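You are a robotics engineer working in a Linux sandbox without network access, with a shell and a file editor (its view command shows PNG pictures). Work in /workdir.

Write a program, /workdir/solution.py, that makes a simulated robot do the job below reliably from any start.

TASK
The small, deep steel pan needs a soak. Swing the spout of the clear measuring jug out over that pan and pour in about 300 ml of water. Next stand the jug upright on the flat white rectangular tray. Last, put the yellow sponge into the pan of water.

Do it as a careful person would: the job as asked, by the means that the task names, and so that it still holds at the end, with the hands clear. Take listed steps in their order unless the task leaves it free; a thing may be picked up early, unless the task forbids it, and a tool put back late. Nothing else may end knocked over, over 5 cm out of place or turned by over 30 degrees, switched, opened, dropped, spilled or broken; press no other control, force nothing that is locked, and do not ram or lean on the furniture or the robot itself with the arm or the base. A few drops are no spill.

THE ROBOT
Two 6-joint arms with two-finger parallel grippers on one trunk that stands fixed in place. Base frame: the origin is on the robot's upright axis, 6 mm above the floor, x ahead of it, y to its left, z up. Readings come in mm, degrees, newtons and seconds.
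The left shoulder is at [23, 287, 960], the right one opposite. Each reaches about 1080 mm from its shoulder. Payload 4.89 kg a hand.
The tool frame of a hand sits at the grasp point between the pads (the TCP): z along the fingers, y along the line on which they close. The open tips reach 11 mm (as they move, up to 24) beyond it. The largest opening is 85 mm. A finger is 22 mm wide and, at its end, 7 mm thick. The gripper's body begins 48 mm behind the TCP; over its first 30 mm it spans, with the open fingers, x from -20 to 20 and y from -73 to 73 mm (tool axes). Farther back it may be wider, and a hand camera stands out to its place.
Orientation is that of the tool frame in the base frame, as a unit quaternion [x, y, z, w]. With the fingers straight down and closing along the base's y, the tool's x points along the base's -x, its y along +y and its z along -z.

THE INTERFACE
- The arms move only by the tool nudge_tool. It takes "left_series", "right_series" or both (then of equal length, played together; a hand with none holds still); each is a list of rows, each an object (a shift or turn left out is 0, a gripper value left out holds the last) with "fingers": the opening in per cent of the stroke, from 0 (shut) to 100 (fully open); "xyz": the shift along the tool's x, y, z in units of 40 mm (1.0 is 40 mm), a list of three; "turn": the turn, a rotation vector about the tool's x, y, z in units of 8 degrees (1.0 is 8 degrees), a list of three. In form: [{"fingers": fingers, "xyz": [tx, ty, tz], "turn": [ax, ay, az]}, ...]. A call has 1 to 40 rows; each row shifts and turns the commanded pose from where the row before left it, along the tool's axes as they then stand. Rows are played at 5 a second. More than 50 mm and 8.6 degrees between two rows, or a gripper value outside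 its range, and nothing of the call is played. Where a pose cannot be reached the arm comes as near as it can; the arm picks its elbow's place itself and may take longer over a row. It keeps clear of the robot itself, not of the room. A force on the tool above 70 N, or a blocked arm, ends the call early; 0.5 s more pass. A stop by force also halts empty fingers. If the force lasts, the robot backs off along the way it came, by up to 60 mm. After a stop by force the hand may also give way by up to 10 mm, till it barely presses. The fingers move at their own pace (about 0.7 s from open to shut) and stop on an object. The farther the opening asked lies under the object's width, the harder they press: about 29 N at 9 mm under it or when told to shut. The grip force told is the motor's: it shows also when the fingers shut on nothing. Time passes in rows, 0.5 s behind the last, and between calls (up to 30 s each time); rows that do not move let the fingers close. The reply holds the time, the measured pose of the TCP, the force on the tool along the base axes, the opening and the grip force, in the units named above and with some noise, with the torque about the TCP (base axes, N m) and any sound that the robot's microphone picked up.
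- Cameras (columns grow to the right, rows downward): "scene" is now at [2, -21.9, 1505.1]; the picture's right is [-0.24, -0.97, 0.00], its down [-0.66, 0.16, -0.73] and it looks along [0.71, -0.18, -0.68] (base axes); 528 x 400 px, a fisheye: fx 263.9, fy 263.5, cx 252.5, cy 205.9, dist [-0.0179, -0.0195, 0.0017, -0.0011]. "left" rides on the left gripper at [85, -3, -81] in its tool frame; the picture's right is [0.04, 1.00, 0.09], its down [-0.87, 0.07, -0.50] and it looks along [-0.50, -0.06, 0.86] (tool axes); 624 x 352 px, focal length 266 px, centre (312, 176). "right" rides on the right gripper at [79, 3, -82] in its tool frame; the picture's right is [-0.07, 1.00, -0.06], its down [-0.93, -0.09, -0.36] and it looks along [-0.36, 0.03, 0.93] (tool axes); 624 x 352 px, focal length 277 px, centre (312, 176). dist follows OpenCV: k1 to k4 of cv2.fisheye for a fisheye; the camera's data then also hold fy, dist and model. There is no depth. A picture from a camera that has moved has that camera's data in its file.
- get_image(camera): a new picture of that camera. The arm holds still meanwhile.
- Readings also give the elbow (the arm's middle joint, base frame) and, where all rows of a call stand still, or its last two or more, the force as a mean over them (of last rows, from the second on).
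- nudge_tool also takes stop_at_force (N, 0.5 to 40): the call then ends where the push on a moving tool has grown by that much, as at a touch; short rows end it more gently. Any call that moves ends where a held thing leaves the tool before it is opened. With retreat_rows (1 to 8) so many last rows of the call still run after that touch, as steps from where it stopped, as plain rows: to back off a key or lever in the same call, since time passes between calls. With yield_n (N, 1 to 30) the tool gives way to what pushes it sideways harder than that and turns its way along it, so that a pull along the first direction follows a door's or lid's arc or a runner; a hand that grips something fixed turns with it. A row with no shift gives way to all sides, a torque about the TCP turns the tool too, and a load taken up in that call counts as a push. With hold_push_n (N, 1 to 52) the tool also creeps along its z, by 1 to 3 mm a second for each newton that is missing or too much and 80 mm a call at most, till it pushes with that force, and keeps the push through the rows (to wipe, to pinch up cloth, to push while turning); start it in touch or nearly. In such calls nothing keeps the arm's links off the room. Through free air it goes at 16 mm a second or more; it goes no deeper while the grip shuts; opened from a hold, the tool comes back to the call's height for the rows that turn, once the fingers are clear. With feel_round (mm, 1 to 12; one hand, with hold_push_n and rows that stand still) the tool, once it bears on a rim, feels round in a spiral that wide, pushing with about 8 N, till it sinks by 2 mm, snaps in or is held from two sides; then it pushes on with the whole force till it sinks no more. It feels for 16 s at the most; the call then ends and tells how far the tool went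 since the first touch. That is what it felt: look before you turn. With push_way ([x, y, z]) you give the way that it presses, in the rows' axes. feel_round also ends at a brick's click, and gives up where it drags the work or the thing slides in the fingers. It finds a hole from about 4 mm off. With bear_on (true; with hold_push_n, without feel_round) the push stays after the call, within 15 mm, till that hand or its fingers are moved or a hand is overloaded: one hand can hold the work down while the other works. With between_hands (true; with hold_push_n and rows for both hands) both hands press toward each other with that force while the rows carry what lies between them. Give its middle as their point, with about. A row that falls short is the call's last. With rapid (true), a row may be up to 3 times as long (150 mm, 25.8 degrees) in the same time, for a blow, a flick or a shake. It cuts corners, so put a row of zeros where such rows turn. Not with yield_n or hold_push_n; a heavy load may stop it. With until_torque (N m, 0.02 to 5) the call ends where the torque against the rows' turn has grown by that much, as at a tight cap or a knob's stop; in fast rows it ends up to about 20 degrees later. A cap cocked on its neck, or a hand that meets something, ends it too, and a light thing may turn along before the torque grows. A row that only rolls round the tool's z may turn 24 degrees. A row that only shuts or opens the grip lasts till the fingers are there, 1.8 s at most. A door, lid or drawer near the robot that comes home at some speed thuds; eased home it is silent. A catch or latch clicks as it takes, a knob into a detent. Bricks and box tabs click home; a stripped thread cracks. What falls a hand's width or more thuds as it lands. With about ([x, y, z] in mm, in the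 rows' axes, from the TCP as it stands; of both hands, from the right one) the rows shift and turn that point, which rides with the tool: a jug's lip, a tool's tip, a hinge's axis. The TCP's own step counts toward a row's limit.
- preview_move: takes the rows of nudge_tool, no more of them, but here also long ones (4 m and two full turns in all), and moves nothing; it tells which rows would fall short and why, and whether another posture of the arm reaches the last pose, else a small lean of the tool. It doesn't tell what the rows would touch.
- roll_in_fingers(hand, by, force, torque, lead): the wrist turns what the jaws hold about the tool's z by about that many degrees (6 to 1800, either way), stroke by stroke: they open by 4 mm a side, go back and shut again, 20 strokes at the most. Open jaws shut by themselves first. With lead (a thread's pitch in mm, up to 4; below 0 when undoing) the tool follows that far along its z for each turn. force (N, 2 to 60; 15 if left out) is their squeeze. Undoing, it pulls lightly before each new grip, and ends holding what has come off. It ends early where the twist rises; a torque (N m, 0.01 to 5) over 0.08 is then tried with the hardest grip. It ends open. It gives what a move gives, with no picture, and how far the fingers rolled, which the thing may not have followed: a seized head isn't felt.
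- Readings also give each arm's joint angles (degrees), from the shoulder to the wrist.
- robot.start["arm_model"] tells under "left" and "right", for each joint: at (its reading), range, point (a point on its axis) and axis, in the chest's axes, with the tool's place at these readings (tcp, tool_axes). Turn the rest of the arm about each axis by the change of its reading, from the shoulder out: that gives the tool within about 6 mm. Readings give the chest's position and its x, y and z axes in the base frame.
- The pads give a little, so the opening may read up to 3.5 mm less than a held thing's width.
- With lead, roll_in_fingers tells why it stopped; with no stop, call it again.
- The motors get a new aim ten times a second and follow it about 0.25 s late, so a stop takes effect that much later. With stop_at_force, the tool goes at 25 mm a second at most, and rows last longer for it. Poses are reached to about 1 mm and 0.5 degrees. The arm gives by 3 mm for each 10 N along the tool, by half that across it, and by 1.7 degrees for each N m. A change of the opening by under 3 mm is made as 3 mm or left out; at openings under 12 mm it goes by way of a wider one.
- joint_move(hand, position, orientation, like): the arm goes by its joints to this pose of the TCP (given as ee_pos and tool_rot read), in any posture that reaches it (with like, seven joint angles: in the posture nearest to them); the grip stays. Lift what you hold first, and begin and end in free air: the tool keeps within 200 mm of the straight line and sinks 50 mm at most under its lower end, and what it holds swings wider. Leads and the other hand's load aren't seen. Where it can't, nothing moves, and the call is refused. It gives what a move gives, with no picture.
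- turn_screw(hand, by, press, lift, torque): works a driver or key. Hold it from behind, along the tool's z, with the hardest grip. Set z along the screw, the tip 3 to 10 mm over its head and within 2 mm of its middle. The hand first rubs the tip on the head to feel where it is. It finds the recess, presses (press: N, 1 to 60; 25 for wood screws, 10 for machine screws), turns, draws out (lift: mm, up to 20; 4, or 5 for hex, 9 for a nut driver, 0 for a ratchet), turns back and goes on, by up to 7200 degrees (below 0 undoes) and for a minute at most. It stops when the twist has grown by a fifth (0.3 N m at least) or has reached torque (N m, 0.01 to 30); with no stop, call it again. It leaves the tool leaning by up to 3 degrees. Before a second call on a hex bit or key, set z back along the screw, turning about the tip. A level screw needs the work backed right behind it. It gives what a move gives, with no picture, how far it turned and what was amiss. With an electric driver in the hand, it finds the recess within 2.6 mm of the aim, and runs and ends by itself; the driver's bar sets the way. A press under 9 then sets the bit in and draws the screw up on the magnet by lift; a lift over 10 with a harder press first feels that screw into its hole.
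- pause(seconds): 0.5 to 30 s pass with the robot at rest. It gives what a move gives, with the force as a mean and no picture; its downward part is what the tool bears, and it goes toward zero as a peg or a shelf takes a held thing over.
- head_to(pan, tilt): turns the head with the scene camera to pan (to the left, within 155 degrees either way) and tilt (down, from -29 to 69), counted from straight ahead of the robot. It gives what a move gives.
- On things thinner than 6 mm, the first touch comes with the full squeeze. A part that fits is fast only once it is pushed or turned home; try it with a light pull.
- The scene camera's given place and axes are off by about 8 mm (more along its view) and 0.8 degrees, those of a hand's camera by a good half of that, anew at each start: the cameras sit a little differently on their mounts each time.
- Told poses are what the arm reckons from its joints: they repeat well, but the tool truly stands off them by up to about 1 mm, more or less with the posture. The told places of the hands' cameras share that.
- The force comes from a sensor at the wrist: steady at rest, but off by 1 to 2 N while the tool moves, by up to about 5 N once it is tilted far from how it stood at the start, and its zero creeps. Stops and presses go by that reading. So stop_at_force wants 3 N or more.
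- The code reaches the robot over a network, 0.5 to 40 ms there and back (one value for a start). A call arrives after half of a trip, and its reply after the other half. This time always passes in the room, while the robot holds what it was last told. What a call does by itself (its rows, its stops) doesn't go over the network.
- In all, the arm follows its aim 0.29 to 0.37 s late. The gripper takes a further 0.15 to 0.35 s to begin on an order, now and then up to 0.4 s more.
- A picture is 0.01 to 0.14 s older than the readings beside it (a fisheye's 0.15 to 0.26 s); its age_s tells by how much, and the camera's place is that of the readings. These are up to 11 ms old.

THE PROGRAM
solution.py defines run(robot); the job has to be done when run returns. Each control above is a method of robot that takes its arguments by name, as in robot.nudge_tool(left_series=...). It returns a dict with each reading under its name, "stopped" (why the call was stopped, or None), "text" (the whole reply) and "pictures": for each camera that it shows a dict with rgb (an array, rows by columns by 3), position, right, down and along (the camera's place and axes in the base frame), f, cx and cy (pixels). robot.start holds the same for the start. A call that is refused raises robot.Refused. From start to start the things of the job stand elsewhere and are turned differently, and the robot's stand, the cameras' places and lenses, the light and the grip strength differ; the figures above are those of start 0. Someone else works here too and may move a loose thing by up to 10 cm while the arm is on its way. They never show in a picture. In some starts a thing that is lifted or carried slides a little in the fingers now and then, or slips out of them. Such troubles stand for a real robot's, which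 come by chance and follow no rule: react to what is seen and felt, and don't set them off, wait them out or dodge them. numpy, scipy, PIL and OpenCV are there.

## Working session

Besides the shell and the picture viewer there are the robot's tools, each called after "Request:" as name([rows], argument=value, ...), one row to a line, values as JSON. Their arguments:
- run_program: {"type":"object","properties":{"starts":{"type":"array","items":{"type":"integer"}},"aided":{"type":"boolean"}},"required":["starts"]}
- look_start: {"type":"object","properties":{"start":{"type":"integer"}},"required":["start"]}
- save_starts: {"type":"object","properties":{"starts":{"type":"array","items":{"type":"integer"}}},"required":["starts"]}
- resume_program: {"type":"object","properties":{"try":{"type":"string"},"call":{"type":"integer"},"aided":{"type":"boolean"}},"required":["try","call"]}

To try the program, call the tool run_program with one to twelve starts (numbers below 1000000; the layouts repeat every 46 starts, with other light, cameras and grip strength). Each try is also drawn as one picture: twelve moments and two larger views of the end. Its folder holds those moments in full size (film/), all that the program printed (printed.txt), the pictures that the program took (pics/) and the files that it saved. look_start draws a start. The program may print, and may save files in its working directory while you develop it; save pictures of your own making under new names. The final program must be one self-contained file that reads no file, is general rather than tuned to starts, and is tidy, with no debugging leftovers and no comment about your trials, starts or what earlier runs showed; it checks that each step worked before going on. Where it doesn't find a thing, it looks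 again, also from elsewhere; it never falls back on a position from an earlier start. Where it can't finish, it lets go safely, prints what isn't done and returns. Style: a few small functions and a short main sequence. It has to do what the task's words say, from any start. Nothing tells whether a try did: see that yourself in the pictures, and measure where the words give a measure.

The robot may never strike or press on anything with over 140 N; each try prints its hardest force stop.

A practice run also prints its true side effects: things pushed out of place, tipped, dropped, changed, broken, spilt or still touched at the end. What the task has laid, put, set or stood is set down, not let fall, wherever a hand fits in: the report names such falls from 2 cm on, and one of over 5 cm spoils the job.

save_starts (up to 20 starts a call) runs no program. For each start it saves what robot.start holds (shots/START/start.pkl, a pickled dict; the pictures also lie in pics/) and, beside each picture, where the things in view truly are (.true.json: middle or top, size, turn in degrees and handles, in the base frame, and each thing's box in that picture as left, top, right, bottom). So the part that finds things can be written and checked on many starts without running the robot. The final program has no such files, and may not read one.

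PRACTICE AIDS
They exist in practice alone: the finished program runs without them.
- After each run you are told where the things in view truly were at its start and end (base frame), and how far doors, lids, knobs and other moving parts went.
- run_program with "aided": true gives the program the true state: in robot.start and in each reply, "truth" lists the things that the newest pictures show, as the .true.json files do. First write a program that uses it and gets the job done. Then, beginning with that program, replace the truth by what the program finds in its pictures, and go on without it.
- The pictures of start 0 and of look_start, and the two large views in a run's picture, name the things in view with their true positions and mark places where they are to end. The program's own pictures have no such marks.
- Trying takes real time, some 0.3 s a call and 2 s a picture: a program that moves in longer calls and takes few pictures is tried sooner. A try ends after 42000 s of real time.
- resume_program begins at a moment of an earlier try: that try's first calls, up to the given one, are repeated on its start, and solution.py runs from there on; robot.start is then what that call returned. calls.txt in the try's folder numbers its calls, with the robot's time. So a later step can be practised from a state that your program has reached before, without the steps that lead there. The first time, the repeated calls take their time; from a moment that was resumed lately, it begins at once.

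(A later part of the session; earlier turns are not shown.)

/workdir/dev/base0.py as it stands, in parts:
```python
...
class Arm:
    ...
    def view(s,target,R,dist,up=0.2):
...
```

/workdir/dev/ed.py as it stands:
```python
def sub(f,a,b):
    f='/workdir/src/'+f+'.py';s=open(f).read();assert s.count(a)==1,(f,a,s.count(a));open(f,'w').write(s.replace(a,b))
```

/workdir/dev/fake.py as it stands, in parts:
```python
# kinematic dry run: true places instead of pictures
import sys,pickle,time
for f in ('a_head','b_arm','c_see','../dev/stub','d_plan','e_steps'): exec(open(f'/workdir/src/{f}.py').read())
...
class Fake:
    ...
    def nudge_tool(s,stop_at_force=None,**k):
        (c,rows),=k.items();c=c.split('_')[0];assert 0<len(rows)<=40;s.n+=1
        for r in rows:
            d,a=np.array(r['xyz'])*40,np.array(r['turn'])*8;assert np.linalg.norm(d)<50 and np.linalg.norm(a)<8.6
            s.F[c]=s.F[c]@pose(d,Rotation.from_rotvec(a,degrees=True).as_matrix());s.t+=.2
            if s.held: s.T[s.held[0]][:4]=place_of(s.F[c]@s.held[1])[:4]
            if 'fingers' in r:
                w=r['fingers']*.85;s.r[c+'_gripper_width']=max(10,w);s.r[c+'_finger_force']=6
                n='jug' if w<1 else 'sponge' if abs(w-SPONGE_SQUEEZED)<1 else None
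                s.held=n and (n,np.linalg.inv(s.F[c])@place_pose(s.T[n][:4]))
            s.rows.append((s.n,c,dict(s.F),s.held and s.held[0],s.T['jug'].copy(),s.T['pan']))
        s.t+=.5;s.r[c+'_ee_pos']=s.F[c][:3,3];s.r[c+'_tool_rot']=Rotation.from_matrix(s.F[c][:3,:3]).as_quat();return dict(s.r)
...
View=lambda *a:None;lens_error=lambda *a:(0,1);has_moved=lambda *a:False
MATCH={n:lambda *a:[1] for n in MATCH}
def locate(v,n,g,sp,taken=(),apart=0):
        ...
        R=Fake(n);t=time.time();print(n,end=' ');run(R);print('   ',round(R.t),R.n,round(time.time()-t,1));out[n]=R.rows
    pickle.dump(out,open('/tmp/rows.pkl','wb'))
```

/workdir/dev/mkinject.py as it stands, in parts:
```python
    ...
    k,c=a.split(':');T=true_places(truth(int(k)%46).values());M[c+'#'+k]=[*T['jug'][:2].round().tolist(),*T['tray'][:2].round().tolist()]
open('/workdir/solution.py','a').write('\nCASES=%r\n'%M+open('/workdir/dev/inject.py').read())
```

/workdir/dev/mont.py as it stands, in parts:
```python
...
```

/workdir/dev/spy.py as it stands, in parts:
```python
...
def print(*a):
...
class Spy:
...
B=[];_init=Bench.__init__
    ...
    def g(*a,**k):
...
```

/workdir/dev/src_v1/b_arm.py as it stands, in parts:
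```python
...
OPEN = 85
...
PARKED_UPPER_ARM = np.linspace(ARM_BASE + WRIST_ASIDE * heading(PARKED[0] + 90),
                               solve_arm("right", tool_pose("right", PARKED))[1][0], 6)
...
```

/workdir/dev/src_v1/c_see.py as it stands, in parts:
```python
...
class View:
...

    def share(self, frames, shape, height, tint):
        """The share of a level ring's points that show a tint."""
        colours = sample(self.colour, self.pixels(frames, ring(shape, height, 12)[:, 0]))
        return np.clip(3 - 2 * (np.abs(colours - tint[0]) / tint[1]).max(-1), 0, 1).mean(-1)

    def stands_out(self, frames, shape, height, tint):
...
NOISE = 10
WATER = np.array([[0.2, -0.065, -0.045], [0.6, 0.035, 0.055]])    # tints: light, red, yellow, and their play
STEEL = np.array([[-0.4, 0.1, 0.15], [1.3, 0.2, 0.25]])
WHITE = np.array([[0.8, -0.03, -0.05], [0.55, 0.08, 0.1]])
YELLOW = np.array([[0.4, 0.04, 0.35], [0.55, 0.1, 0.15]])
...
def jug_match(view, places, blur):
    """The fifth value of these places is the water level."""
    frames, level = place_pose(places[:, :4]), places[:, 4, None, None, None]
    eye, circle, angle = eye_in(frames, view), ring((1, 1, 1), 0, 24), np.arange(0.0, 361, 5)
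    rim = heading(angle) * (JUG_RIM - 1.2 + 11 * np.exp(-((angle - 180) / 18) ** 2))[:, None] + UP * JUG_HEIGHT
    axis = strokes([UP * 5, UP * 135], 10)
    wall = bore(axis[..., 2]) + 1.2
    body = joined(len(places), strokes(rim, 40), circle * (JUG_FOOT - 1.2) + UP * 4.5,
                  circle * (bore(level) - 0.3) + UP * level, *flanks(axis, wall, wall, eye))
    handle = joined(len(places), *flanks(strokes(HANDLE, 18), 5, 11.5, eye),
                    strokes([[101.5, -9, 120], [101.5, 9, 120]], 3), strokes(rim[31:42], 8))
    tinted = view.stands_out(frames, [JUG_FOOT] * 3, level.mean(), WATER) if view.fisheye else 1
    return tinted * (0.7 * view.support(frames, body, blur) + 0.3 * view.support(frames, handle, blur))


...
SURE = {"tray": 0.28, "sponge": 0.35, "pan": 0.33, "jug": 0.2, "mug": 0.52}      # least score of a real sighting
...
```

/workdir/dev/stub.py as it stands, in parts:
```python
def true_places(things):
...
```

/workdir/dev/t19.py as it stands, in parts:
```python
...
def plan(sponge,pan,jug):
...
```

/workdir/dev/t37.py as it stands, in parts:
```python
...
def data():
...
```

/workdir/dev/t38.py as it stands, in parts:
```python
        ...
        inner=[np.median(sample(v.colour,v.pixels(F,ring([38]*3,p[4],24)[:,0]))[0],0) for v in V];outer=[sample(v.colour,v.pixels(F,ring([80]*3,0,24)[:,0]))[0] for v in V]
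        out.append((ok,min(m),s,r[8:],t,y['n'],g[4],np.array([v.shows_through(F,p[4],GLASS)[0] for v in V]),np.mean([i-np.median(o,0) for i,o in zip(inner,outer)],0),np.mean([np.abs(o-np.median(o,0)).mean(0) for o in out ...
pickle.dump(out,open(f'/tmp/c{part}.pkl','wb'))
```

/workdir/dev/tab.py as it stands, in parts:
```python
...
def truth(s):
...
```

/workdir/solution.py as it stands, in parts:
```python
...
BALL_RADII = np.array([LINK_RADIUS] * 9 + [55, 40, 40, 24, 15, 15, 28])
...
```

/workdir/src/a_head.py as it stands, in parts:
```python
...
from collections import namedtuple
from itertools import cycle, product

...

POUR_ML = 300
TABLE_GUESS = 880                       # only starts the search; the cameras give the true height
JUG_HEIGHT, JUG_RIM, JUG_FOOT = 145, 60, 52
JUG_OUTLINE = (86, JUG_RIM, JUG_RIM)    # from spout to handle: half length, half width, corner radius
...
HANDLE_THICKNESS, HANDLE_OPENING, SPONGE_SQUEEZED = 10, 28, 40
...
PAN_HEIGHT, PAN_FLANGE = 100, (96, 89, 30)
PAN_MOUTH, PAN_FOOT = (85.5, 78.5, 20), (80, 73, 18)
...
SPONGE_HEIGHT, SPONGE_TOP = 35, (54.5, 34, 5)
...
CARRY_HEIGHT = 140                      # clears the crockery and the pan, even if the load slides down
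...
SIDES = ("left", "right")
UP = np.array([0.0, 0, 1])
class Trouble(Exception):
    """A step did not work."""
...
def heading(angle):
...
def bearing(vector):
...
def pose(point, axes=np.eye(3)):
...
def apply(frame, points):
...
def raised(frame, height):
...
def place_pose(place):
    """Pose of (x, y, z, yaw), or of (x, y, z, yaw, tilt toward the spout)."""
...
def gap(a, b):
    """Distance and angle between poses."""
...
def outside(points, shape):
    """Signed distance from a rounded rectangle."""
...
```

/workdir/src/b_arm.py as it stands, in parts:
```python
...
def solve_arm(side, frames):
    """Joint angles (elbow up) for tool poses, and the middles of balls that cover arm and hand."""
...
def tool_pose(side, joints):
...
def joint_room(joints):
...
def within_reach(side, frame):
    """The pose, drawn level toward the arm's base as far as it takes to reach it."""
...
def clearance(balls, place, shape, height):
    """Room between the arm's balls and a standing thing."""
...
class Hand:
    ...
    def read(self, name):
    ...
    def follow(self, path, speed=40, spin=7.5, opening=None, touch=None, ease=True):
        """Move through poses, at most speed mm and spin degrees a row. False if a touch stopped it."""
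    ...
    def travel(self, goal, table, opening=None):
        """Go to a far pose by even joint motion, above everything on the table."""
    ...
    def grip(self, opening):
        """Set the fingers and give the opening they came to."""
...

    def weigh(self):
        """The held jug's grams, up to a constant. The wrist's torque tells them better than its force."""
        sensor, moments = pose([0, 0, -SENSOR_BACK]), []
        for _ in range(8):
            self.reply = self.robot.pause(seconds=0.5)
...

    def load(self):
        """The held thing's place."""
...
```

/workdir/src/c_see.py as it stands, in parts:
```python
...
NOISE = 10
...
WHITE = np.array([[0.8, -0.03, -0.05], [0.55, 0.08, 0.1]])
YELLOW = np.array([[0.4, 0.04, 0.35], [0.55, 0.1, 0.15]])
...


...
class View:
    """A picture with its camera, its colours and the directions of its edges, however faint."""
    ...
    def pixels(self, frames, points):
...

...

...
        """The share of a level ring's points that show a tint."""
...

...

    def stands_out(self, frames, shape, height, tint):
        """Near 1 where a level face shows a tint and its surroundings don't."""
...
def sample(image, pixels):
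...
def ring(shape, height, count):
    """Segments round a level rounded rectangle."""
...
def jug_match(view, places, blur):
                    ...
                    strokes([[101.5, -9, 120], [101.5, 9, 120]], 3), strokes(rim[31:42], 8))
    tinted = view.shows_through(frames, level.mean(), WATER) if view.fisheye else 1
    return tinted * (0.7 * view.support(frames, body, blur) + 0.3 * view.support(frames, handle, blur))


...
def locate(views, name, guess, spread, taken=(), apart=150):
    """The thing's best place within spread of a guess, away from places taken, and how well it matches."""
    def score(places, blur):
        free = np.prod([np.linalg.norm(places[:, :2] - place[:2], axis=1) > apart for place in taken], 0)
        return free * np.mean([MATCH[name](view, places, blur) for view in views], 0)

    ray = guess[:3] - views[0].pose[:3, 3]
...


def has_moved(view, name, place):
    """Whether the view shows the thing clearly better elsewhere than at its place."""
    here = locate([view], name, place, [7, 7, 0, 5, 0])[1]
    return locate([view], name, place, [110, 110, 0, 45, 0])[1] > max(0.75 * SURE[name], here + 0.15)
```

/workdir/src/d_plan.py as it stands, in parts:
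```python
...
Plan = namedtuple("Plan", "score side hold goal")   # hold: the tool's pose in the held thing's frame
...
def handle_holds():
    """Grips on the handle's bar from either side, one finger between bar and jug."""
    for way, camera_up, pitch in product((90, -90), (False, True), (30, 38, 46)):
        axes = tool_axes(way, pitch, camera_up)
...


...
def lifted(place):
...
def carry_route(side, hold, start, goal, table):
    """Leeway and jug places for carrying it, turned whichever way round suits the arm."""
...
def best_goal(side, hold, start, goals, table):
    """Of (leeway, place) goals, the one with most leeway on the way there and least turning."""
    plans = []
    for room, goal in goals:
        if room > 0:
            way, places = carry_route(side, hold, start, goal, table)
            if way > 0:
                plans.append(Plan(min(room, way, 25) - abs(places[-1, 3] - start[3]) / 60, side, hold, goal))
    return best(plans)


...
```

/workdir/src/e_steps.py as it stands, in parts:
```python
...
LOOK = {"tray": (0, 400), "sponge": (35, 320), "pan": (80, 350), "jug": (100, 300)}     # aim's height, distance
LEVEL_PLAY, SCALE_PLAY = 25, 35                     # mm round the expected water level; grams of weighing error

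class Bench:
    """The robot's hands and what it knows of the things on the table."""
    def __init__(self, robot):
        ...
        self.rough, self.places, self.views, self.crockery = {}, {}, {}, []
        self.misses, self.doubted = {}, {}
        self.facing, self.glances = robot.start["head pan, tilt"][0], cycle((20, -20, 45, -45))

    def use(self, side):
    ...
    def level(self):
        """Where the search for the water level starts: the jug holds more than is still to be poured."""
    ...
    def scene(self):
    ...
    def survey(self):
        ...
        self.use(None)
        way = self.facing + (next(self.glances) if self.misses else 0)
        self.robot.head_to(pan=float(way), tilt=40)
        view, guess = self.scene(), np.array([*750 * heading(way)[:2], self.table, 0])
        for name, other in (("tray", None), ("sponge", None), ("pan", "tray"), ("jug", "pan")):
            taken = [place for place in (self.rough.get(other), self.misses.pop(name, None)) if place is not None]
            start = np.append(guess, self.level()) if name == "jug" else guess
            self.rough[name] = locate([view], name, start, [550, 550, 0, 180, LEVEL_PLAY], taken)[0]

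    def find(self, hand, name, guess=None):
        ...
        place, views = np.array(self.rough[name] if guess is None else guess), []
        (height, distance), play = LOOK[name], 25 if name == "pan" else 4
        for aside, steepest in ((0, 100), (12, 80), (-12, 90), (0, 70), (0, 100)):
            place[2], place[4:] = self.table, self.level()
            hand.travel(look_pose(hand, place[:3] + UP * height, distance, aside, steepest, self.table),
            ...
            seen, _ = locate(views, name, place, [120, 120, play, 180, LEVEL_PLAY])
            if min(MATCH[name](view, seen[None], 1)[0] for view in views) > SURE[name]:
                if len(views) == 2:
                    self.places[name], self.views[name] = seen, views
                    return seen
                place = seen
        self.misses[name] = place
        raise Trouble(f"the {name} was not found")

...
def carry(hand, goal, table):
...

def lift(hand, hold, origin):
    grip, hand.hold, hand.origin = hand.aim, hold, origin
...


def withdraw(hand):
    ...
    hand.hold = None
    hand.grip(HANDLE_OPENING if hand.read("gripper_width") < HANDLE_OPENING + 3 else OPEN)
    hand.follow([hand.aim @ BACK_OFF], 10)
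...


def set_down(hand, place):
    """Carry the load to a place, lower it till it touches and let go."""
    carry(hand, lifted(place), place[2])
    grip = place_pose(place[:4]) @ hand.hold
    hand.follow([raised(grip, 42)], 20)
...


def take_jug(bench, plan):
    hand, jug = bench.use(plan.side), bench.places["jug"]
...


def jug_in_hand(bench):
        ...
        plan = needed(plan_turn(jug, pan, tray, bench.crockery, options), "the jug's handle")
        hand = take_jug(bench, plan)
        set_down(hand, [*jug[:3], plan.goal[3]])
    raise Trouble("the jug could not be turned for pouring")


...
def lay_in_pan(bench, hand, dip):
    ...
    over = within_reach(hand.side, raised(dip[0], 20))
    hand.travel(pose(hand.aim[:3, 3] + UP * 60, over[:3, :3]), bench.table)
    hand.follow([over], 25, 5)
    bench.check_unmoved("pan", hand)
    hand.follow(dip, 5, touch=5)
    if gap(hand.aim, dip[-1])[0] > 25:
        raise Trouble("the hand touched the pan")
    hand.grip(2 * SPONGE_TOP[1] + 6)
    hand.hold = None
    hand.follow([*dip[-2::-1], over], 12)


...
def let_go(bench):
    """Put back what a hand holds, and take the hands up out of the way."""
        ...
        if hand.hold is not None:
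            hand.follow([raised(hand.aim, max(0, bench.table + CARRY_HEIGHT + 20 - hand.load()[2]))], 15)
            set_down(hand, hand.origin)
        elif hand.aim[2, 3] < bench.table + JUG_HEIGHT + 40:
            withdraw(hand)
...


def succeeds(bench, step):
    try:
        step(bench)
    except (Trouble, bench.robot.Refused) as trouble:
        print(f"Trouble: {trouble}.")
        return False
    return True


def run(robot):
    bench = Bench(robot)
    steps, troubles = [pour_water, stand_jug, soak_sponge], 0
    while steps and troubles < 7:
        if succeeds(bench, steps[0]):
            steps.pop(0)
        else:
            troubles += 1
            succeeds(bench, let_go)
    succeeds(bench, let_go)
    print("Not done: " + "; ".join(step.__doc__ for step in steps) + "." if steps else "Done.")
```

```bash
cd /workdir/dev; cat > /tmp/e.py <<'EOF'
import sys; sys.path.insert(0,'/workdir/dev')
from ed import sub
sub('c_see','''WATER = np.array([[0.2, -0.065, -0.045], [0.6, 0.035, 0.055]])    # tints: light, red, yellow, and their play
GREY = np.array([[-0.4, 0.1, 0.15], [1.3, 0.2, 0.25]])
''','''GREY = np.array([[-0.4, 0.1, 0.15], [1.3, 0.2, 0.25]])          # tints: light, red, yellow, and their play
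''')
sub('c_see','''YELLOW = np.array([[0.4, 0.04, 0.35], [0.55, 0.1, 0.15]])
''','''YELLOW = np.array([[0.4, 0.04, 0.35], [0.55, 0.1, 0.15]])
PLAIN = np.array([[0, 0, 0], [0.3, 0.06, 0.07]])                # these three count from the ground's colour
GLASS = np.array([[-0.05, -0.03, -0.03], [0.45, 0.06, 0.07]])
WATER = np.array([[-0.08, -0.08, -0.075], [0.22, 0.05, 0.06]])
''')
sub('c_see','''    def share(self, frames, shape, height, tint):
        """The share of a level ring's points that show a tint."""
        colours = sample(self.colour, self.pixels(frames, ring(shape, height, 12)[:, 0]))
        return np.clip(3 - 2 * (np.abs(colours - tint[0]) / tint[1]).max(-1), 0, 1).mean(-1)
''','''    def colours(self, frames, shape, height):
        return sample(self.colour, self.pixels(frames, ring(shape, height, 12)[:, 0]))

    def share(self, frames, shape, height, tint, ground=0):
        """The share of a level ring's points that show a tint."""
        off = np.abs(self.colours(frames, shape, height) - ground - tint[0]) / tint[1]
        return np.clip(3 - 2 * off.max(-1), 0, 1).mean(-1)

    def shows_through(self, frames, height, tint):
        """Near 1 where the jug stands on plain ground that shows through it with a tint."""
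        inner, outer = [JUG_FOOT - 14] * 3, [JUG_FOOT + 30] * 3
        ground = np.median(self.colours(frames, outer, 0), 1, keepdims=True)
        return self.share(frames, inner, height, tint, ground) * self.share(frames, outer, 0, PLAIN, ground)
''')
sub('c_see','view.stands_out(frames, [JUG_FOOT] * 3, level.mean(), WATER)','view.shows_through(frames, level.mean(), WATER)')
EOF
python3 /tmp/e.py
python3 - <<'EOF'
s=open('/workdir/dev/t38.py').read()
s=s.replace("out.append((ok,min(m),s,r[8:],t,y['n'],g[4],","out.append((ok,min(m),s,r[8:],t,y['n'],g[4],np.array([v.shows_through(F,p[4],GLASS)[0] for v in V]),")
open('/workdir/dev/t38.py','w').write(s)
EOF
python3 t37.py | awk '{print}' > /tmp/r1.txt; (python3 t38.py 0 & python3 t38.py 1; wait); cat /tmp/r1.txt; python3 - <<'EOF'
import pickle,numpy as np
np.set_printoptions(suppress=True,precision=2,linewidth=200)
O=pickle.load(open('/tmp/c0.pkl','rb'))+pickle.load(open('/tmp/c1.pkl','rb'))
T=sorted([o for o in O if o[0]],key=lambda o:o[7].min());F=sorted([o for o in O if not o[0] and o[1]>.19],key=lambda o:-o[7].min());print(len(T),len(F))
for o in T[:10]+F[:12]: print(o[0],'%.2f %.2f'%o[1:3],*o[3:])
EOF
```

```text
016_0:4 true 0.25 (tint 0.78) false 0.15 (tint 0.06) [1057. -437.] 
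016_1:4 true 0.19 (tint 1.00) false 0.05 (tint 0.19) [1066. -341.] 
016_14:4 true 0.26 (tint 0.91) false 0.12 (tint 0.01) [238. 112.] 
016_23:4 true 0.33 (tint 0.73) false 0.13 (tint 0.33) [1042. -635.] 
016_24:4 true 0.28 (tint 0.04) false 0.13 (tint 0.00) [247. 147.] 
016_31:4 true 0.22 (tint 1.00) false 0.09 (tint 0.00) [251. 146.] 
016_33:4 true 0.31 (tint 0.80) false 0.09 (tint 0.06) [324. 323.] 
016_35:4 true 0.26 (tint 1.00) false 0.09 (tint 0.00) [1017. -562.] 
016_41:4 true 0.37 (tint 0.00) false 0.13 (tint 0.74) [1159. -436.] 
016_41:17 true 0.37 (tint 0.42) false 0.14 (tint 0.21) [1158. -437.] 
016_42:4 true 0.29 (tint 0.49) false 0.13 (tint 0.19) [1072. -445.] 
016_45:4 true 0.18 (tint 0.65) false 0.09 (tint 0.04) [1128. -268.] 
016_9:4 true 0.23 (tint 0.62) false 0.13 (tint 0.01) [1091. -438.] 
017_100:4 true 0.32 (tint 0.94) false 0.10 (tint 0.02) [271. 326.] 
017_102:4 true 0.24 (tint 0.99) false 0.14 (tint 0.17) [ 610. -428.] 
017_103:4 true 0.21 (tint 0.77) false 0.10 (tint 0.00) [1023.   47.] 
017_104:4 true 0.33 (tint 0.17) false 0.16 (tint 0.07) [1098. -267.] 
017_24:4 true 0.27 (tint 0.03) false 0.12 (tint 0.00) [247. 143.] 
017_41:4 true 0.36 (tint 0.00) false 0.11 (tint 0.04) [248. 120.] 
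017_94:4 true 0.31 (tint 0.98) false 0.18 (tint 0.91) [ 914. -462.] 
017_95:4 true 0.27 (tint 0.77) false 0.11 (tint 0.01) [1093. -248.] 
017_96:4 true 0.24 (tint 0.76) false 0.15 (tint 0.00) [1095. -350.] 
017_97:4 true 0.32 (tint 1.00) false 0.17 (tint 0.00) [827. 113.] 
017_98:4 true 0.35 (tint 0.98) false 0.09 (tint 0.00) [246. 746.] 
017_99:4 true 0.30 (tint 0.94) false 0.12 (tint 0.00) [1072.  555.] 
019_0:4 true 0.24 (tint 0.76) false 0.07 (tint 0.09) [ 978. -416.] 
019_14:4 true 0.26 (tint 0.91) false 0.17 (tint 0.00) [243. 112.] 
019_14:22 true 0.27 (tint 0.89) false 0.14 (tint 0.51) [1126. -324.] 
019_28:4 true 0.25 (tint 0.97) false 0.15 (tint 0.63) [1080. -390.] 
019_29:4 true 0.16 (tint 0.26) false 0.09 (tint 0.00) [1008.  259.] 
019_29:22 true 0.18 (tint 0.37) false 0.10 (tint 0.00) [1000.  276.] 
019_29:40 true 0.18 (tint 0.32) false 0.11 (tint 0.01) [1023.  276.] 
019_30:4 true 0.28 (tint 0.48) false 0.13 (tint 0.00) [240. 105.] 
019_30:75 true 0.21 (tint 1.00) false 0.16 (tint 0.00) [1020.  165.] <<<
019_32:4 true 0.20 (tint 0.97) false 0.09 (tint 0.00) [579.  -5.] 
019_34:4 true 0.31 (tint 1.00) false 0.10 (tint 0.00) [233. 136.] 
019_36:4 true 0.30 (tint 0.92) false 0.16 (tint 0.62) [1049. -571.] 
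019_37:4 true 0.26 (tint 0.91) false 0.16 (tint 0.21) [1087. -430.] 
019_38:4 true 0.26 (tint 1.00) false 0.11 (tint 0.00) [221. 121.] 
019_39:4 true 0.31 (tint 0.96) false 0.23 (tint 0.00) [1083.  123.] 
019_45:4 true 0.19 (tint 0.64) false 0.09 (tint 0.04) [1128. -268.] 
019_45:26 true 0.19 (tint 0.85) false 0.09 (tint 0.00) [226. 151.] 
80 55
True 0.50 0.57 019_start38 find:jug 76 30.0 [0.08 1.  ] [-0.1   0.01  0.04] [0.03 0.01 0.03]
True 0.37 0.39 017_start103 find:jug 36 67.5 [0.51 0.75] [ 0.04 -0.05 -0.05] [0.25 0.03 0.09]
True 0.50 0.50 019_start36 find:jug 75 30.0 [0.55 1.  ] [-0.13 -0.03  0.02] [0.02 0.   0.01]
True 0.47 0.49 016_start35 find:jug 16 67.5 [0.6  0.75] [ 0.06 -0.05 -0.03] [0.29 0.03 0.04]
True 0.35 0.41 017_start103 find:jug 16 67.5 [0.68 0.69] [ 0.09 -0.06 -0.05] [0.23 0.03 0.12]
True 0.47 0.49 019_start14 find:jug 34 67.5 [0.75 0.86] [-0.24 -0.05 -0.02] [0.2  0.03 0.02]
True 0.33 0.41 019_start32 find:jug 74 30.0 [0.78 1.  ] [-0.05 -0.03 -0.02] [0.1  0.01 0.01]
True 0.47 0.48 019_start14 find:jug 16 67.5 [0.81 0.93] [-0.24 -0.05 -0.01] [0.2  0.03 0.03]
True 0.49 0.51 017_start100 find:jug 16 67.5 [0.92 0.81] [-0.2  -0.03 -0.02] [0.18 0.02 0.04]
True 0.52 0.57 019_start0 find:jug 36 67.5 [0.81 1.  ] [ 0.09 -0.06 -0.03] [0.12 0.02 0.01]
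False 0.20 0.22 019_start38 find:sponge 87 30.0 [0.91 0.7 ] [-0.05 -0.   -0.02] [0.15 0.01 0.04]
False 0.22 0.25 016_start33 find:sponge 95 30.0 [0.6  0.71] [ 0.09  0.01 -0.  ] [0.13 0.02 0.03]
False 0.20 0.22 017_start102 find:sponge 87 30.0 [0.63 0.56] [-0.14 -0.02  0.01] [0.19 0.02 0.03]
False 0.19 0.20 016_start35 find:tray 12 67.5 [0.67 0.56] [ 0.03 -0.   -0.01] [0.3  0.02 0.07]
False 0.22 0.25 017_start98 find:sponge 86 30.0 [0.39 0.28] [ 0.06 -0.01 -0.  ] [0.25 0.04 0.08]
False 0.23 0.23 016_start42 find:sponge 95 30.0 [0.23 0.23] [0.21 0.03 0.26] [0.08 0.01 0.04]
False 0.22 0.24 016_start35 find:sponge 74 30.0 [0.24 0.22] [0.02 0.04 0.36] [0.27 0.02 0.11]
False 0.24 0.24 016_start31 find:sponge 95 30.0 [0.23 0.2 ] [0.14 0.04 0.28] [0.26 0.02 0.09]
False 0.19 0.21 017_start96 find:sponge 86 30.0 [0.19 0.19] [0.06 0.02 0.26] [0.21 0.01 0.1 ]
False 0.19 0.23 019_start36 find:sponge 86 30.0 [0.17 0.29] [0.12 0.02 0.16] [0.25 0.03 0.1 ]
False 0.22 0.23 017_start97 find:pan 8 67.5 [0.11 0.12] [-0.42  0.18  0.16] [0.23 0.08 0.07]
False 0.24 0.28 017_start96 find:pan 8 67.5 [0.28 0.11] [-0.37 -0.03 -0.03] [0.29 0.08 0.07]
```

Request:
save_starts(starts=[2001,2002,2003,2004,2005,2006,2007,2008,2009,2010,2011,2012,2013,2014,2015,2016,2017,2018,2019,2020])

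```text
shots/2001: start.pkl, pics/000_scene.true.json, pics/000_right.true.json, pics/000_left.true.json
shots/2002: start.pkl, pics/000_scene.true.json, pics/000_right.true.json, pics/000_left.true.json
shots/2003: start.pkl, pics/000_scene.true.json, pics/000_right.true.json, pics/000_left.true.json
shots/2004: start.pkl, pics/000_scene.true.json, pics/000_right.true.json, pics/000_left.true.json
shots/2005: start.pkl, pics/000_scene.true.json, pics/000_right.true.json, pics/000_left.true.json
shots/2006: start.pkl, pics/000_scene.true.json, pics/000_right.true.json, pics/000_left.true.json
shots/2007: start.pkl, pics/000_scene.true.json, pics/000_right.true.json, pics/000_left.true.json
shots/2008: start.pkl, pics/000_scene.true.json, pics/000_right.true.json, pics/000_left.true.json
shots/2009: start.pkl, pics/000_scene.true.json, pics/000_right.true.json, pics/000_left.true.json
shots/2010: start.pkl, pics/000_scene.true.json, pics/000_right.true.json, pics/000_left.true.json
shots/2011: start.pkl, pics/000_scene.true.json, pics/000_right.true.json, pics/000_left.true.json
shots/2012: start.pkl, pics/000_scene.true.json, pics/000_right.true.json, pics/000_left.true.json
shots/2013: start.pkl, pics/000_scene.true.json, pics/000_right.true.json, pics/000_left.true.json
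shots/2014: start.pkl, pics/000_scene.true.json, pics/000_right.true.json, pics/000_left.true.json
shots/2015: start.pkl, pics/000_scene.true.json, pics/000_right.true.json, pics/000_left.true.json
shots/2016: start.pkl, pics/000_scene.true.json, pics/000_right.true.json, pics/000_left.true.json
shots/2017: start.pkl, pics/000_scene.true.json, pics/000_right.true.json, pics/000_left.true.json
shots/2018: start.pkl, pics/000_scene.true.json, pics/000_right.true.json, pics/000_left.true.json
shots/2019: start.pkl, pics/000_scene.true.json, pics/000_right.true.json, pics/000_left.true.json
shots/2020: start.pkl, pics/000_scene.true.json, pics/000_right.true.json, pics/000_left.true.json
```

```bash
cd /workdir; ls shots | tr '\n' ' '; cat dev/tab.py | head -20
```

```text
0 1 10 11 12 13 14 15 16 17 18 19 2 20 2001 2002 2003 2004 2005 2006 2007 2008 2009 2010 2011 2012 2013 2014 2015 2016 2017 2018 2019 2020 21 22 23 24 25 26 27 28 29 3 30 31 32 33 34 35 36 37 38 39 4 40 41 42 43 44 45 46 47 48 49 5 6 7 8 9 import pickle,json,numpy as np
def truth(s):
    T={}
    for c in ('scene','left','right'):
        for t in json.load(open(f'/workdir/shots/{s}/pics/000_{c}.true.json'))['things']: T[t['name']]=t
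    return T
if __name__=='__main__':
  for s in range(50):
    d=pickle.load(open(f'shots/{s}/start.pkl','rb'));T=truth(s)
    j=T['measuring jug'];p=T['sauce-stained small pan'];t=T['flat white tray'];sp=T.get('yellow sponge')
    I=lambda v:[int(x) for x in v]
    c=np.array(sp['corners'])
    h=np.array(j['handles'][0])-j['centre']
    print(s,'J',I(j['centre'][:2]),I(j['size']),int(j['yaw']),I(j['foot_top_z']),int(np.hypot(*h[:2])),int(h[2]),'P',I(p['centre'][:2]),I(p['size']),int(p['yaw']),'T',I(t['centre'][:2]),I(t['size']),int(t['yaw']),'S',I(sp['centre']),int(np.linalg.norm(c[0]-c[1])),int(np.linalg.norm(c[2]-c[1])),int(sp['top_z']),len(T))
```

```bash
cd /workdir/dev; cat > t40.py <<'EOF'
import sys,pickle,glob,os,json
for f in ('a_head','b_arm','c_see','d_plan','../dev/stub'): exec(open(f'/workdir/src/{f}.py').read())
from tab import truth
from t37 import data
np.set_printoptions(suppress=True,precision=3,linewidth=200)
def more():
    D=data()
    for r in sorted(glob.glob('../runs/018_*')):
        f=sorted(glob.glob(r+'/pics/*scene.png'))[1]
        p={k:np.array(v) if isinstance(v,list) else v for k,v in json.load(open(f[:-3]+'json')).items()};p['rgb']=cv2.imread(f)[...,::-1].copy()
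        D.append((r[8:],p,true_places(truth(int(r.split('start')[1])%46).values())))
    for s in sorted(map(int,os.listdir('../shots'))):
        d=pickle.load(open(f'../shots/{s}/start.pkl','rb'));T=true_places(truth(s).values());p=d['pictures']['scene'];ok=True
        for c in SIDES:
            F=pose(d[c+'_ee_pos'],Rotation.from_quat(d[c+'_tool_rot']).as_matrix());B=np.vstack([solve_arm(c,F)[1],apply(F,np.array([[0,45,0],[0,-45,0]]))])-p['position'];R=np.r_[BALL_RADII,20,20]
            for z in (30,110):
                u=T['jug'][:3]+UP*z-p['position'];n=np.linalg.norm(B,axis=1)
                ok&=(np.arccos(B@u/n/np.linalg.norm(u))-np.arcsin(np.minimum(R/n,1))).min()>75/np.linalg.norm(u)
        if ok: D.append((f'shot{s}',p,T))
    return D
def trial(a):
    n,p,T=a;v=View(p);way=bearing(np.array(p['along']));g=np.array([*750*heading(way)[:2],880,0,67.5])
    t,s=locate([v],'jug',np.array([*T['jug'][:2],880,0,67.5]),[40,40,0,180,25])
    f,q=locate([v],'jug',g,[550,550,0,180,25],[T['pan'],t])
    w,_=locate([v],'jug',g,[550,550,0,180,25],[T['pan']])
    F=place_pose(t[None,:4]);o=v.colours(F,[82]*3,0)[0];i=v.colours(F,[38]*3,67)[0]-np.median(o,0)
    return n,s,q,f[:2].round(),np.linalg.norm(w[:2]-t[:2]),np.r_[np.median(i,0),np.percentile(np.abs(o-np.median(o,0)),75,axis=0),v.shows_through(F,67,WATER)]
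if __name__=='__main__':
    from multiprocessing import Pool
    O=Pool(2).map(trial,more());print(len(O),'wrong',[o[0] for o in O if o[4]>30])
    for o in sorted(O,key=lambda o:o[1]/o[2])[:12]: print(o[0],'%.2f %.2f'%o[1:3],o[3],o[5])
    print(np.percentile([o[5] for o in O],[0,5,50,95,100],axis=0));print(np.percentile([o[2]/o[1] for o in O],[50,90,100]))
EOF
python3 - <<'EOF'
import sys; sys.path.insert(0,'/workdir/dev')
from ed import sub
sub('c_see','view.shows_through(frames, level.mean(), WATER) if','view.shows_through(frames, level.mean(), WATER) ** 2 if')
EOF
export OMP_NUM_THREADS=1; time python3 t40.py
```

```text
107 wrong []
shot2015 0.17 0.16 [1078. -450.] [-0.086 -0.098 -0.026  0.053  0.025  0.006  0.822]
018_start109 0.08 0.07 [ 952. -288.] [ 0.022 -0.086 -0.005  0.042  0.02   0.005  0.607]
shot18 0.16 0.14 [547. -86.] [ 0.023 -0.064 -0.016  0.087  0.019  0.016  0.66 ]
019_39:4 0.27 0.22 [1087.  119.] [-0.14  -0.071 -0.028  0.081  0.019  0.017  0.891]
shot37 0.19 0.16 [1084. -425.] [ 0.008 -0.09  -0.032  0.028  0.019  0.01   0.878]
shot2007 0.20 0.14 [589.  64.] [-0.064 -0.072 -0.088  0.053  0.017  0.026  0.929]
shot20 0.25 0.17 [ 749. -635.] [-0.023 -0.072 -0.102  0.028  0.014  0.026  0.883]
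017_94:4 0.25 0.16 [ 915. -464.] [-0.197 -0.054 -0.125  0.187  0.02   0.046  0.809]
shot22 0.22 0.14 [1105. -375.] [-0.173 -0.103 -0.085  0.044  0.023  0.02   0.833]
017_97:4 0.27 0.16 [827. 113.] [-0.163 -0.086 -0.086  0.059  0.015  0.025  0.845]
018_start105 0.30 0.19 [ 481. -400.] [-0.08  -0.062 -0.04   0.06   0.016  0.012  0.913]
shot14 0.24 0.14 [ 623. -728.] [-0.215 -0.101 -0.088  0.159  0.024  0.033  0.833]
[[-0.264 -0.103 -0.125  0.023  0.004  0.005  0.517]
 [-0.209 -0.098 -0.101  0.026  0.01   0.011  0.706]
 [-0.049 -0.066 -0.059  0.052  0.019  0.023  0.89 ]
 [ 0.043 -0.043 -0.03   0.141  0.029  0.037  0.988]
 [ 0.063 -0.021 -0.005  0.205  0.04   0.046  1.   ]]
[0.316 0.584 0.947]
real	4m11.925s
user	7m52.111s
sys	0m3.544s
```

```bash
cd /workdir/dev; cat > /tmp/e.py <<'EOF'
import sys; sys.path.insert(0,'/workdir/dev')
from ed import sub
sub('a_head','from itertools import cycle, product','from itertools import product')
sub('c_see','[0.3, 0.06, 0.07]])                #','[0.17, 0.05, 0.06]])               #')
sub('c_see','[[-0.08, -0.08, -0.075], [0.22, 0.05, 0.06]]','[[-0.09, -0.075, -0.06], [0.2, 0.045, 0.07]]')
sub('c_see','max(0.75 * SURE[name]','max(0.65 * SURE[name]')
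sub('c_see','''    """The thing's best place within spread of a guess, away from places taken, and how well it matches."""
    def score(places, blur):
        free = np.prod([np.linalg.norm(places[:, :2] - place[:2], axis=1) > apart for place in taken], 0)
        return free * np.mean([MATCH[name](view, places, blur) for view in views], 0)
''','''    """The thing's best place within spread of a guess, shunning places taken, and how well it matches."""
    def score(places, blur):
        clashes = sum(np.linalg.norm(places[:, :2] - place[:2], axis=1) < apart for place in taken)
        return 0.3 ** clashes * np.mean([MATCH[name](view, places, blur) for view in views], 0)
''')
sub('c_see','''def has_moved(view, name, place):''','''def is_sighted(views, name, place):
    """Whether every view shows the thing at this place."""
    if name == "jug":
        if max(view.shows_through(place_pose(place[None, :4]), place[4], GLASS)[0] for view in views) < 0.25:
            return False
    return min(MATCH[name](view, place[None], 1)[0] for view in views) > SURE[name]


def has_moved(view, name, place):''')
sub('e_steps','''        self.misses, self.doubted = {}, {}
        self.facing, self.glances = robot.start["head pan, tilt"][0], cycle((20, -20, 45, -45))
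''','''        self.misses, self.doubted = {name: [] for name in LOOK}, {}
        self.facing = robot.start["head pan, tilt"][0]
''')
sub('e_steps','''LEVEL_PLAY, SCALE_PLAY =''','''GLANCES = (0, -20, 20, -40, 40)
LEVEL_PLAY, SCALE_PLAY =''')
sub('e_steps','''        way = self.facing + (next(self.glances) if self.misses else 0)
''','''        way = self.facing + GLANCES[sum(map(len, self.misses.values())) % len(GLANCES)]
''')
sub('e_steps','''            taken = [place for place in (self.rough.get(other), self.misses.pop(name, None)) if place is not None]
''','''            taken = self.misses[name] + ([self.rough[other]] if other else [])
''')
sub('e_steps','''        (height, distance), play = LOOK[name], 25 if name == "pan" else 4
''','''        (height, distance), play = LOOK[name], 25 if name == "pan" else 4
        self.misses[name].append(place.copy())      # struck off again once the thing is seen
''')
sub('e_steps','''            if min(MATCH[name](view, seen[None], 1)[0] for view in views) > SURE[name]:
                if len(views) == 2:
''','''            if is_sighted(views, name, seen):
                if len(views) == 2:
                    self.misses[name].pop()
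''')
sub('e_steps','''        self.misses[name] = place
''','')
# flat grip as a last resort
sub('d_plan','(30, 38, 46)','(32, 38, 46)')
sub('d_plan','''    plans = []
    for room, goal in goals:
        if room > 0:
            way, places = carry_route(side, hold, start, goal, table)
            if way > 0:
                plans.append(Plan(min(room, way, 25) - abs''','''    plans, ample = [], 25 if hold[2, 2] < -0.6 else 4       # a flat grip reaches farther but holds less well
    for room, goal in goals:
        if room > 0:
            way, places = carry_route(side, hold, start, goal, table)
            if way > 0:
                plans.append(Plan(min(room, way, ample) - abs''')
# carrying
sub('e_steps','''def lift(hand, hold, origin):''','''def swing(hand, goal, table):
    """Take a load that needn't stay level to a tool pose: rise, roll the wrist as its limits allow, go."""
    high = within_reach(hand.side, raised(hand.aim, 60))
    here, there = solve_arm(hand.side, np.array([high, goal]))[0]
    hand.travel(tool_pose(hand.side, [*here[:5], there[5]]), table)
    hand.travel(goal, table)


def lift(hand, hold, origin):''')
sub('e_steps','''    """Carry the load to a place, lower it till it touches and let go."""
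    carry(hand, lifted(place), place[2])
''','''    """Lower the load onto the place under it till it touches, and let go."""
''')
sub('e_steps','''        hand = take_jug(bench, plan)
        set_down(''','''        hand = take_jug(bench, plan)
        carry(hand, plan.goal, bench.table)
        set_down(''')
sub('e_steps','''    hand.travel(pose(hand.aim[:3, 3] + UP * 60, over[:3, :3]), bench.table)
    hand.follow([over], 25, 5)
''','''    swing(hand, over, bench.table)
''')
sub('e_steps','''    if gap(hand.aim, dip[-1])[0] > 25:
        raise Trouble("the hand touched the pan")
    hand.grip(2 * SPONGE_TOP[1] + 6)
    hand.hold = None
    hand.follow([*dip[-2::-1], over], 12)
''','''    if gap(hand.aim, dip[-1])[0] < 25:
        hand.hold = None
        hand.grip(2 * SPONGE_TOP[1] + 6)
    hand.follow([*dip[dip[:, 2, 3] > hand.aim[2, 3]][::-1], over], 12)
    if hand.hold is not None:
        raise Trouble("the hand touched the pan")
''')
sub('e_steps','''            hand.follow([raised(hand.aim, max(0, bench.table + CARRY_HEIGHT + 20 - hand.load()[2]))], 15)
            set_down(hand, hand.origin)
''','''            put_back(hand, bench.table)
''')
sub('e_steps','''def take_jug(bench, plan):''','''def put_back(hand, table):
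    rise = max(0, table + CARRY_HEIGHT - hand.load()[2])
    hand.follow([within_reach(hand.side, raised(hand.aim, rise))], 15)
    if hand.on_handle():
        carry(hand, lifted(hand.origin), table)
    else:
        swing(hand, place_pose(lifted(hand.origin)) @ hand.hold, table)
    set_down(hand, hand.origin)


def take_jug(bench, plan):''')
sub('e_steps','HANDLE_OPENING if hand.read("gripper_width") < HANDLE_OPENING + 3 else OPEN','HANDLE_OPENING if hand.on_handle() else OPEN')
sub('b_arm','''    def weigh(self):''','''    def on_handle(self):
        """Whether the fingers are set as narrow as the jug's handle needs them."""
        return self.read("gripper_width") < HANDLE_OPENING + 3

    def weigh(self):''')
sub('e_steps','''def succeeds(bench, step):
    try:
        step(bench)
    except (Trouble, bench.robot.Refused) as trouble:
        print(f"Trouble: {trouble}.")
        return False
    return True


def run(robot):
    bench = Bench(robot)
    steps, troubles = [pour_water, stand_jug, soak_sponge], 0
    while steps and troubles < 7:
        if succeeds(bench, steps[0]):
            steps.pop(0)
        else:
            troubles += 1
            succeeds(bench, let_go)
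    succeeds(bench, let_go)
    print(''','''def attempt(bench, steps):
    """Start with free hands and strike off the steps, one by one, as far as they work."""
    try:
        let_go(bench)
        while steps:
            steps[0](bench)
            steps.pop(0)
    except (Trouble, bench.robot.Refused) as trouble:
        print(f"Trouble: {trouble}.")


def run(robot):
    bench, steps = Bench(robot), [pour_water, stand_jug, soak_sponge]
    for _ in range(ATTEMPTS):
        attempt(bench, steps)
    attempt(bench, [])
    print(''')
sub('a_head','''POUR_ML = 300
''','''POUR_ML = 300
ATTEMPTS = 7
''')
EOF
python3 /tmp/e.py
sed -i 's/^MATCH={n:lambda/is_sighted=lambda *a:True;MATCH={n:lambda/' fake.py
sed -i "s#pickle.dump(out,open('/tmp/rows.pkl','wb'))#pickle.dump(out,open(f'/tmp/rows{min(out)}.pkl','wb'))#" fake.py
sed -i "s/s.T\['jug'\].copy(),s.T\['pan'\]))/s.T['jug'].copy(),s.T['pan'],s.held and s.F[c]@s.held[1]))/" fake.py
cat > clear.py <<'EOF'
# clearances along whole dry runs
from fake import *
O={}
for f in sys.argv[1:]: O.update(pickle.load(open(f,'rb')))
corners=np.array(list(product((-54.5,54.5),(-34,34),(0,35))));ALL={}
for n,rows in O.items():
    res={};S=true_places(truth(n%46).values())['sponge']
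    def low(k,v,ids):
        i=np.argmin(v)
        if k not in res or v[i]<res[k][0]: res[k]=(int(v[i]),int(ids[i]))
    for c in SIDES:
        r=[x for x in rows if x[1]==c];ids=np.array([x[0] for x in r]);F=np.array([x[2][c] for x in r]);o=SIDES[c=='left'];Jn,P=solve_arm(c,F);R=BALL_RADII
        Q=solve_arm(o,np.array([x[2][o] for x in r]))[1]
        low('arm',np.where(ids>2,(np.linalg.norm(P[:,:,None]-Q[:,None],axis=-1)-R[:,None]-R).min((1,2)),999),ids)
        low('upper',(np.linalg.norm(P[:,:,None]-PARKED_UPPER_ARM*[1,1 if c=='left' else -1,1],axis=-1)-R[:,None]-50).min((1,2)),ids)
        low('joint',joint_room(Jn),ids)
        low('jug',[999 if x[3]=='jug' else clearance(np.where(np.arange(len(p))[:,None]<13,p,9999)-16*heading(x[4][3]),x[4],JUG_OUTLINE,147) for p,x in zip(P,r)],ids)
        pan=r[0][5];low('pan',clearance(np.where(((np.arange(len(R))<12)|(np.arange(len(R))==len(R)-1))[:,None],P,9999),pan,PAN_FLANGE,100),ids)
        low('wall',((pan[:3]-P)@heading(S[3])+120-R).min(1),ids)
        sp=[x for x in r if x[3]=='sponge']
        if sp:
            C=apply(np.linalg.inv(place_pose(pan))@np.array([x[6] for x in sp]),corners);d=np.maximum(np.maximum(-outside(C,PAN_MOUTH),outside(C,PAN_FLANGE)),C[...,2]-100)
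            low('sponge',d.min(1),[x[0] for x in sp])
        j=[x for x in r if x[3]=='jug']
        if j and j[-1][0]>res.get('pitch',(0,0))[1]: res['pitch']=(round(np.degrees(np.arcsin(-j[-1][2][c][2,2]))),j[-1][0]);side=c
    print(n,side[0],rows[-1][0],' '.join(f'{k}:{v[0]}@{v[1]}' for k,v in sorted(res.items())))
EOF
export OMP_NUM_THREADS=1; (python3 fake.py $(seq 0 22) > /tmp/r1.txt 2>&1 & python3 fake.py $(seq 23 45) > /tmp/r2.txt 2>&1; wait); cat /tmp/r1.txt /tmp/r2.txt | grep -v "Done\.$" | grep -v '^    ' ; python3 clear.py /tmp/rows0.pkl /tmp/rows23.pkl
```

```text
Traceback (most recent call last):
  File "/workdir/dev/fake.py", line 33, in <module>
NameError: name 'cycle' is not defined
Traceback (most recent call last):
  File "/workdir/dev/fake.py", line 33, in <module>
NameError: name 'cycle' is not definedTraceback (most recent call last):
  File "/workdir/dev/clear.py", line 2, in <module>
    from fake import *
  File "/workdir/dev/fake.py", line 33, in <module>
    W=cycle((300,105,0));Hand.weigh=lambda s:next(W)
      ^^^^^
NameError: name 'cycle' is not defined
```

```bash
cd /workdir/dev; sed -i 's/^import sys,pickle,time$/import sys,pickle,time\nfrom itertools import cycle/' fake.py
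export OMP_NUM_THREADS=1; (python3 fake.py $(seq 0 22) > /tmp/r1.txt 2>&1 & python3 fake.py $(seq 23 45) > /tmp/r2.txt 2>&1; wait); cat /tmp/r1.txt /tmp/r2.txt | grep -v "Done\.$" | grep -v '^    ' ; python3 clear.py /tmp/rows0.pkl /tmp/rows23.pkl
```

```text
0 r 51 arm:243@30 joint:1@46 jug:18@40 pan:50@46 pitch:38@26 sponge:16@46 upper:286@28 wall:85@46
1 l 50 arm:205@9 joint:5@46 jug:33@39 pan:-22@45 pitch:38@26 sponge:9@45 upper:265@10 wall:71@45
2 l 68 arm:216@27 joint:3@62 jug:5@30 pan:28@64 pitch:32@44 sponge:13@63 upper:222@27 wall:65@63
3 r 50 arm:125@29 joint:7@44 jug:40@27 pan:7@45 pitch:46@26 sponge:18@45 upper:192@28 wall:52@45
4 l 50 arm:136@9 joint:4@37 jug:22@40 pan:34@45 pitch:38@26 sponge:13@45 upper:172@12 wall:29@45
5 l 51 arm:287@51 joint:2@38 jug:58@39 pan:29@47 pitch:46@26 sponge:10@46 upper:297@1 wall:43@46
6 l 50 arm:287@50 joint:14@32 jug:41@27 pan:7@45 pitch:46@26 sponge:18@45 upper:292@1 wall:61@48
7 r 51 arm:188@31 joint:11@47 jug:22@13 pan:28@46 pitch:38@27 sponge:8@46 upper:236@28 wall:107@46
8 l 50 arm:214@9 joint:6@35 jug:40@12 pan:2@45 pitch:38@26 sponge:15@45 upper:230@10 wall:60@45
9 r 51 arm:175@30 joint:0@45 jug:32@39 pan:55@47 pitch:38@26 sponge:13@46 upper:229@28 wall:65@47
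10 r 51 arm:167@31 joint:9@4 jug:53@13 pan:24@46 pitch:38@27 sponge:8@46 upper:207@29 wall:102@46
11 r 51 arm:167@31 joint:4@45 jug:68@47 pan:3@47 pitch:32@27 sponge:14@46 upper:195@29 wall:70@47
12 l 50 arm:259@8 joint:11@45 jug:66@39 pan:7@45 pitch:38@26 sponge:4@42 upper:297@50 wall:82@45
13 r 51 arm:258@8 joint:8@36 jug:43@28 pan:7@46 pitch:46@27 sponge:18@46 upper:268@8 wall:61@47
14 r 52 arm:257@8 joint:1@38 jug:44@40 pan:50@40 pitch:38@27 sponge:12@47 upper:297@52 wall:68@47
15 r 67 arm:165@46 joint:7@52 jug:64@14 pan:8@62 pitch:46@43 sponge:15@62 upper:241@45 wall:56@62
16 l 51 arm:168@10 joint:2@45 jug:20@40 pan:36@46 pitch:38@27 sponge:13@46 upper:193@13 wall:33@47
17 l 50 arm:153@9 joint:1@44 jug:68@27 pan:29@45 pitch:38@26 sponge:14@45 upper:185@12 wall:37@45
18 r 51 arm:245@30 joint:1@46 jug:15@12 pan:36@46 pitch:38@26 sponge:12@46 upper:285@28 wall:52@46
19 r 50 arm:209@29 joint:1@37 jug:45@40 pan:27@45 pitch:46@26 sponge:14@45 upper:284@28 wall:30@45
20 l 68 arm:185@27 joint:10@63 jug:61@45 pan:-4@64 pitch:38@44 sponge:10@63 upper:215@30 wall:71@63
21 l 51 arm:85@9 joint:1@37 jug:20@40 pan:38@46 pitch:38@26 sponge:9@46 upper:113@12 wall:57@46
22 l 51 arm:287@32 joint:1@37 jug:19@39 pan:45@47 pitch:38@26 sponge:12@46 upper:297@1 wall:63@46
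23 l 51 arm:270@31 joint:0@44 jug:25@41 pan:35@46 pitch:38@27 sponge:10@46 upper:297@33 wall:64@46
24 r 52 arm:186@29 joint:1@47 jug:19@40 pan:38@48 pitch:46@26 sponge:16@47 upper:251@28 wall:71@47
25 l 51 arm:279@30 joint:0@38 jug:11@41 pan:36@46 pitch:46@27 sponge:10@46 upper:297@33 wall:54@47
26 l 50 arm:243@8 joint:8@44 jug:64@27 pan:4@46 pitch:46@26 sponge:19@45 upper:297@32 wall:60@45
27 l 69 arm:206@8 joint:0@63 jug:19@58 pan:24@58 pitch:38@44 sponge:13@64 upper:284@8 wall:46@64
28 l 50 arm:147@9 joint:1@38 jug:68@27 pan:37@45 pitch:38@26 sponge:13@45 upper:178@12 wall:35@45
29 l 50 arm:287@50 joint:4@44 jug:68@27 pan:15@45 pitch:38@26 sponge:14@45 upper:297@50 wall:91@45
30 l 51 arm:276@30 joint:5@43 jug:20@46 pan:36@46 pitch:38@27 sponge:10@46 upper:297@1 wall:39@46
31 l 68 arm:276@8 joint:1@62 jug:31@57 pan:21@57 pitch:38@44 sponge:1@59 upper:297@68 wall:23@63
32 l 51 arm:287@51 joint:7@38 jug:49@46 pan:22@46 pitch:38@27 sponge:14@46 upper:297@51 wall:18@46
33 l 68 arm:226@8 joint:2@55 jug:24@57 pan:52@57 pitch:38@44 sponge:10@63 upper:297@50 wall:77@63
34 l 67 arm:164@26 joint:7@61 jug:64@20 pan:1@63 pitch:38@43 sponge:16@62 upper:190@29 wall:67@63
35 r 52 arm:166@30 joint:1@47 jug:21@47 pan:60@47 pitch:38@27 sponge:10@47 upper:205@29 wall:70@47
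36 l 51 arm:222@8 joint:4@45 jug:43@40 pan:32@46 pitch:38@26 sponge:12@46 upper:295@8 wall:53@46
37 r 50 arm:198@29 joint:0@43 jug:18@39 pan:34@45 pitch:46@26 sponge:13@45 upper:274@28 wall:37@45
38 r 51 arm:255@29 joint:2@44 jug:37@40 pan:33@46 pitch:46@26 sponge:11@46 upper:297@1 wall:73@46
39 l 50 arm:209@8 joint:10@46 jug:64@13 pan:-4@45 pitch:46@26 sponge:9@45 upper:288@8 wall:77@46
40 l 50 arm:249@6 joint:14@1 jug:68@27 pan:6@45 pitch:38@26 sponge:18@45 upper:259@6 wall:57@48
41 l 51 arm:196@9 joint:2@44 jug:21@39 pan:24@40 pitch:38@26 sponge:13@46 upper:237@11 wall:52@47
42 l 69 arm:218@8 joint:1@64 jug:21@58 pan:46@64 pitch:38@44 sponge:7@64 upper:267@30 wall:78@64
43 r 51 arm:118@31 joint:11@46 jug:44@46 pan:2@47 pitch:38@27 sponge:9@46 upper:153@28 wall:75@47
44 r 52 arm:262@31 joint:1@47 jug:46@40 pan:41@47 pitch:38@27 sponge:12@47 upper:292@29 wall:62@47
45 l 51 arm:256@8 joint:1@37 jug:15@40 pan:52@46 pitch:38@26 sponge:9@46 upper:296@8 wall:57@46
```

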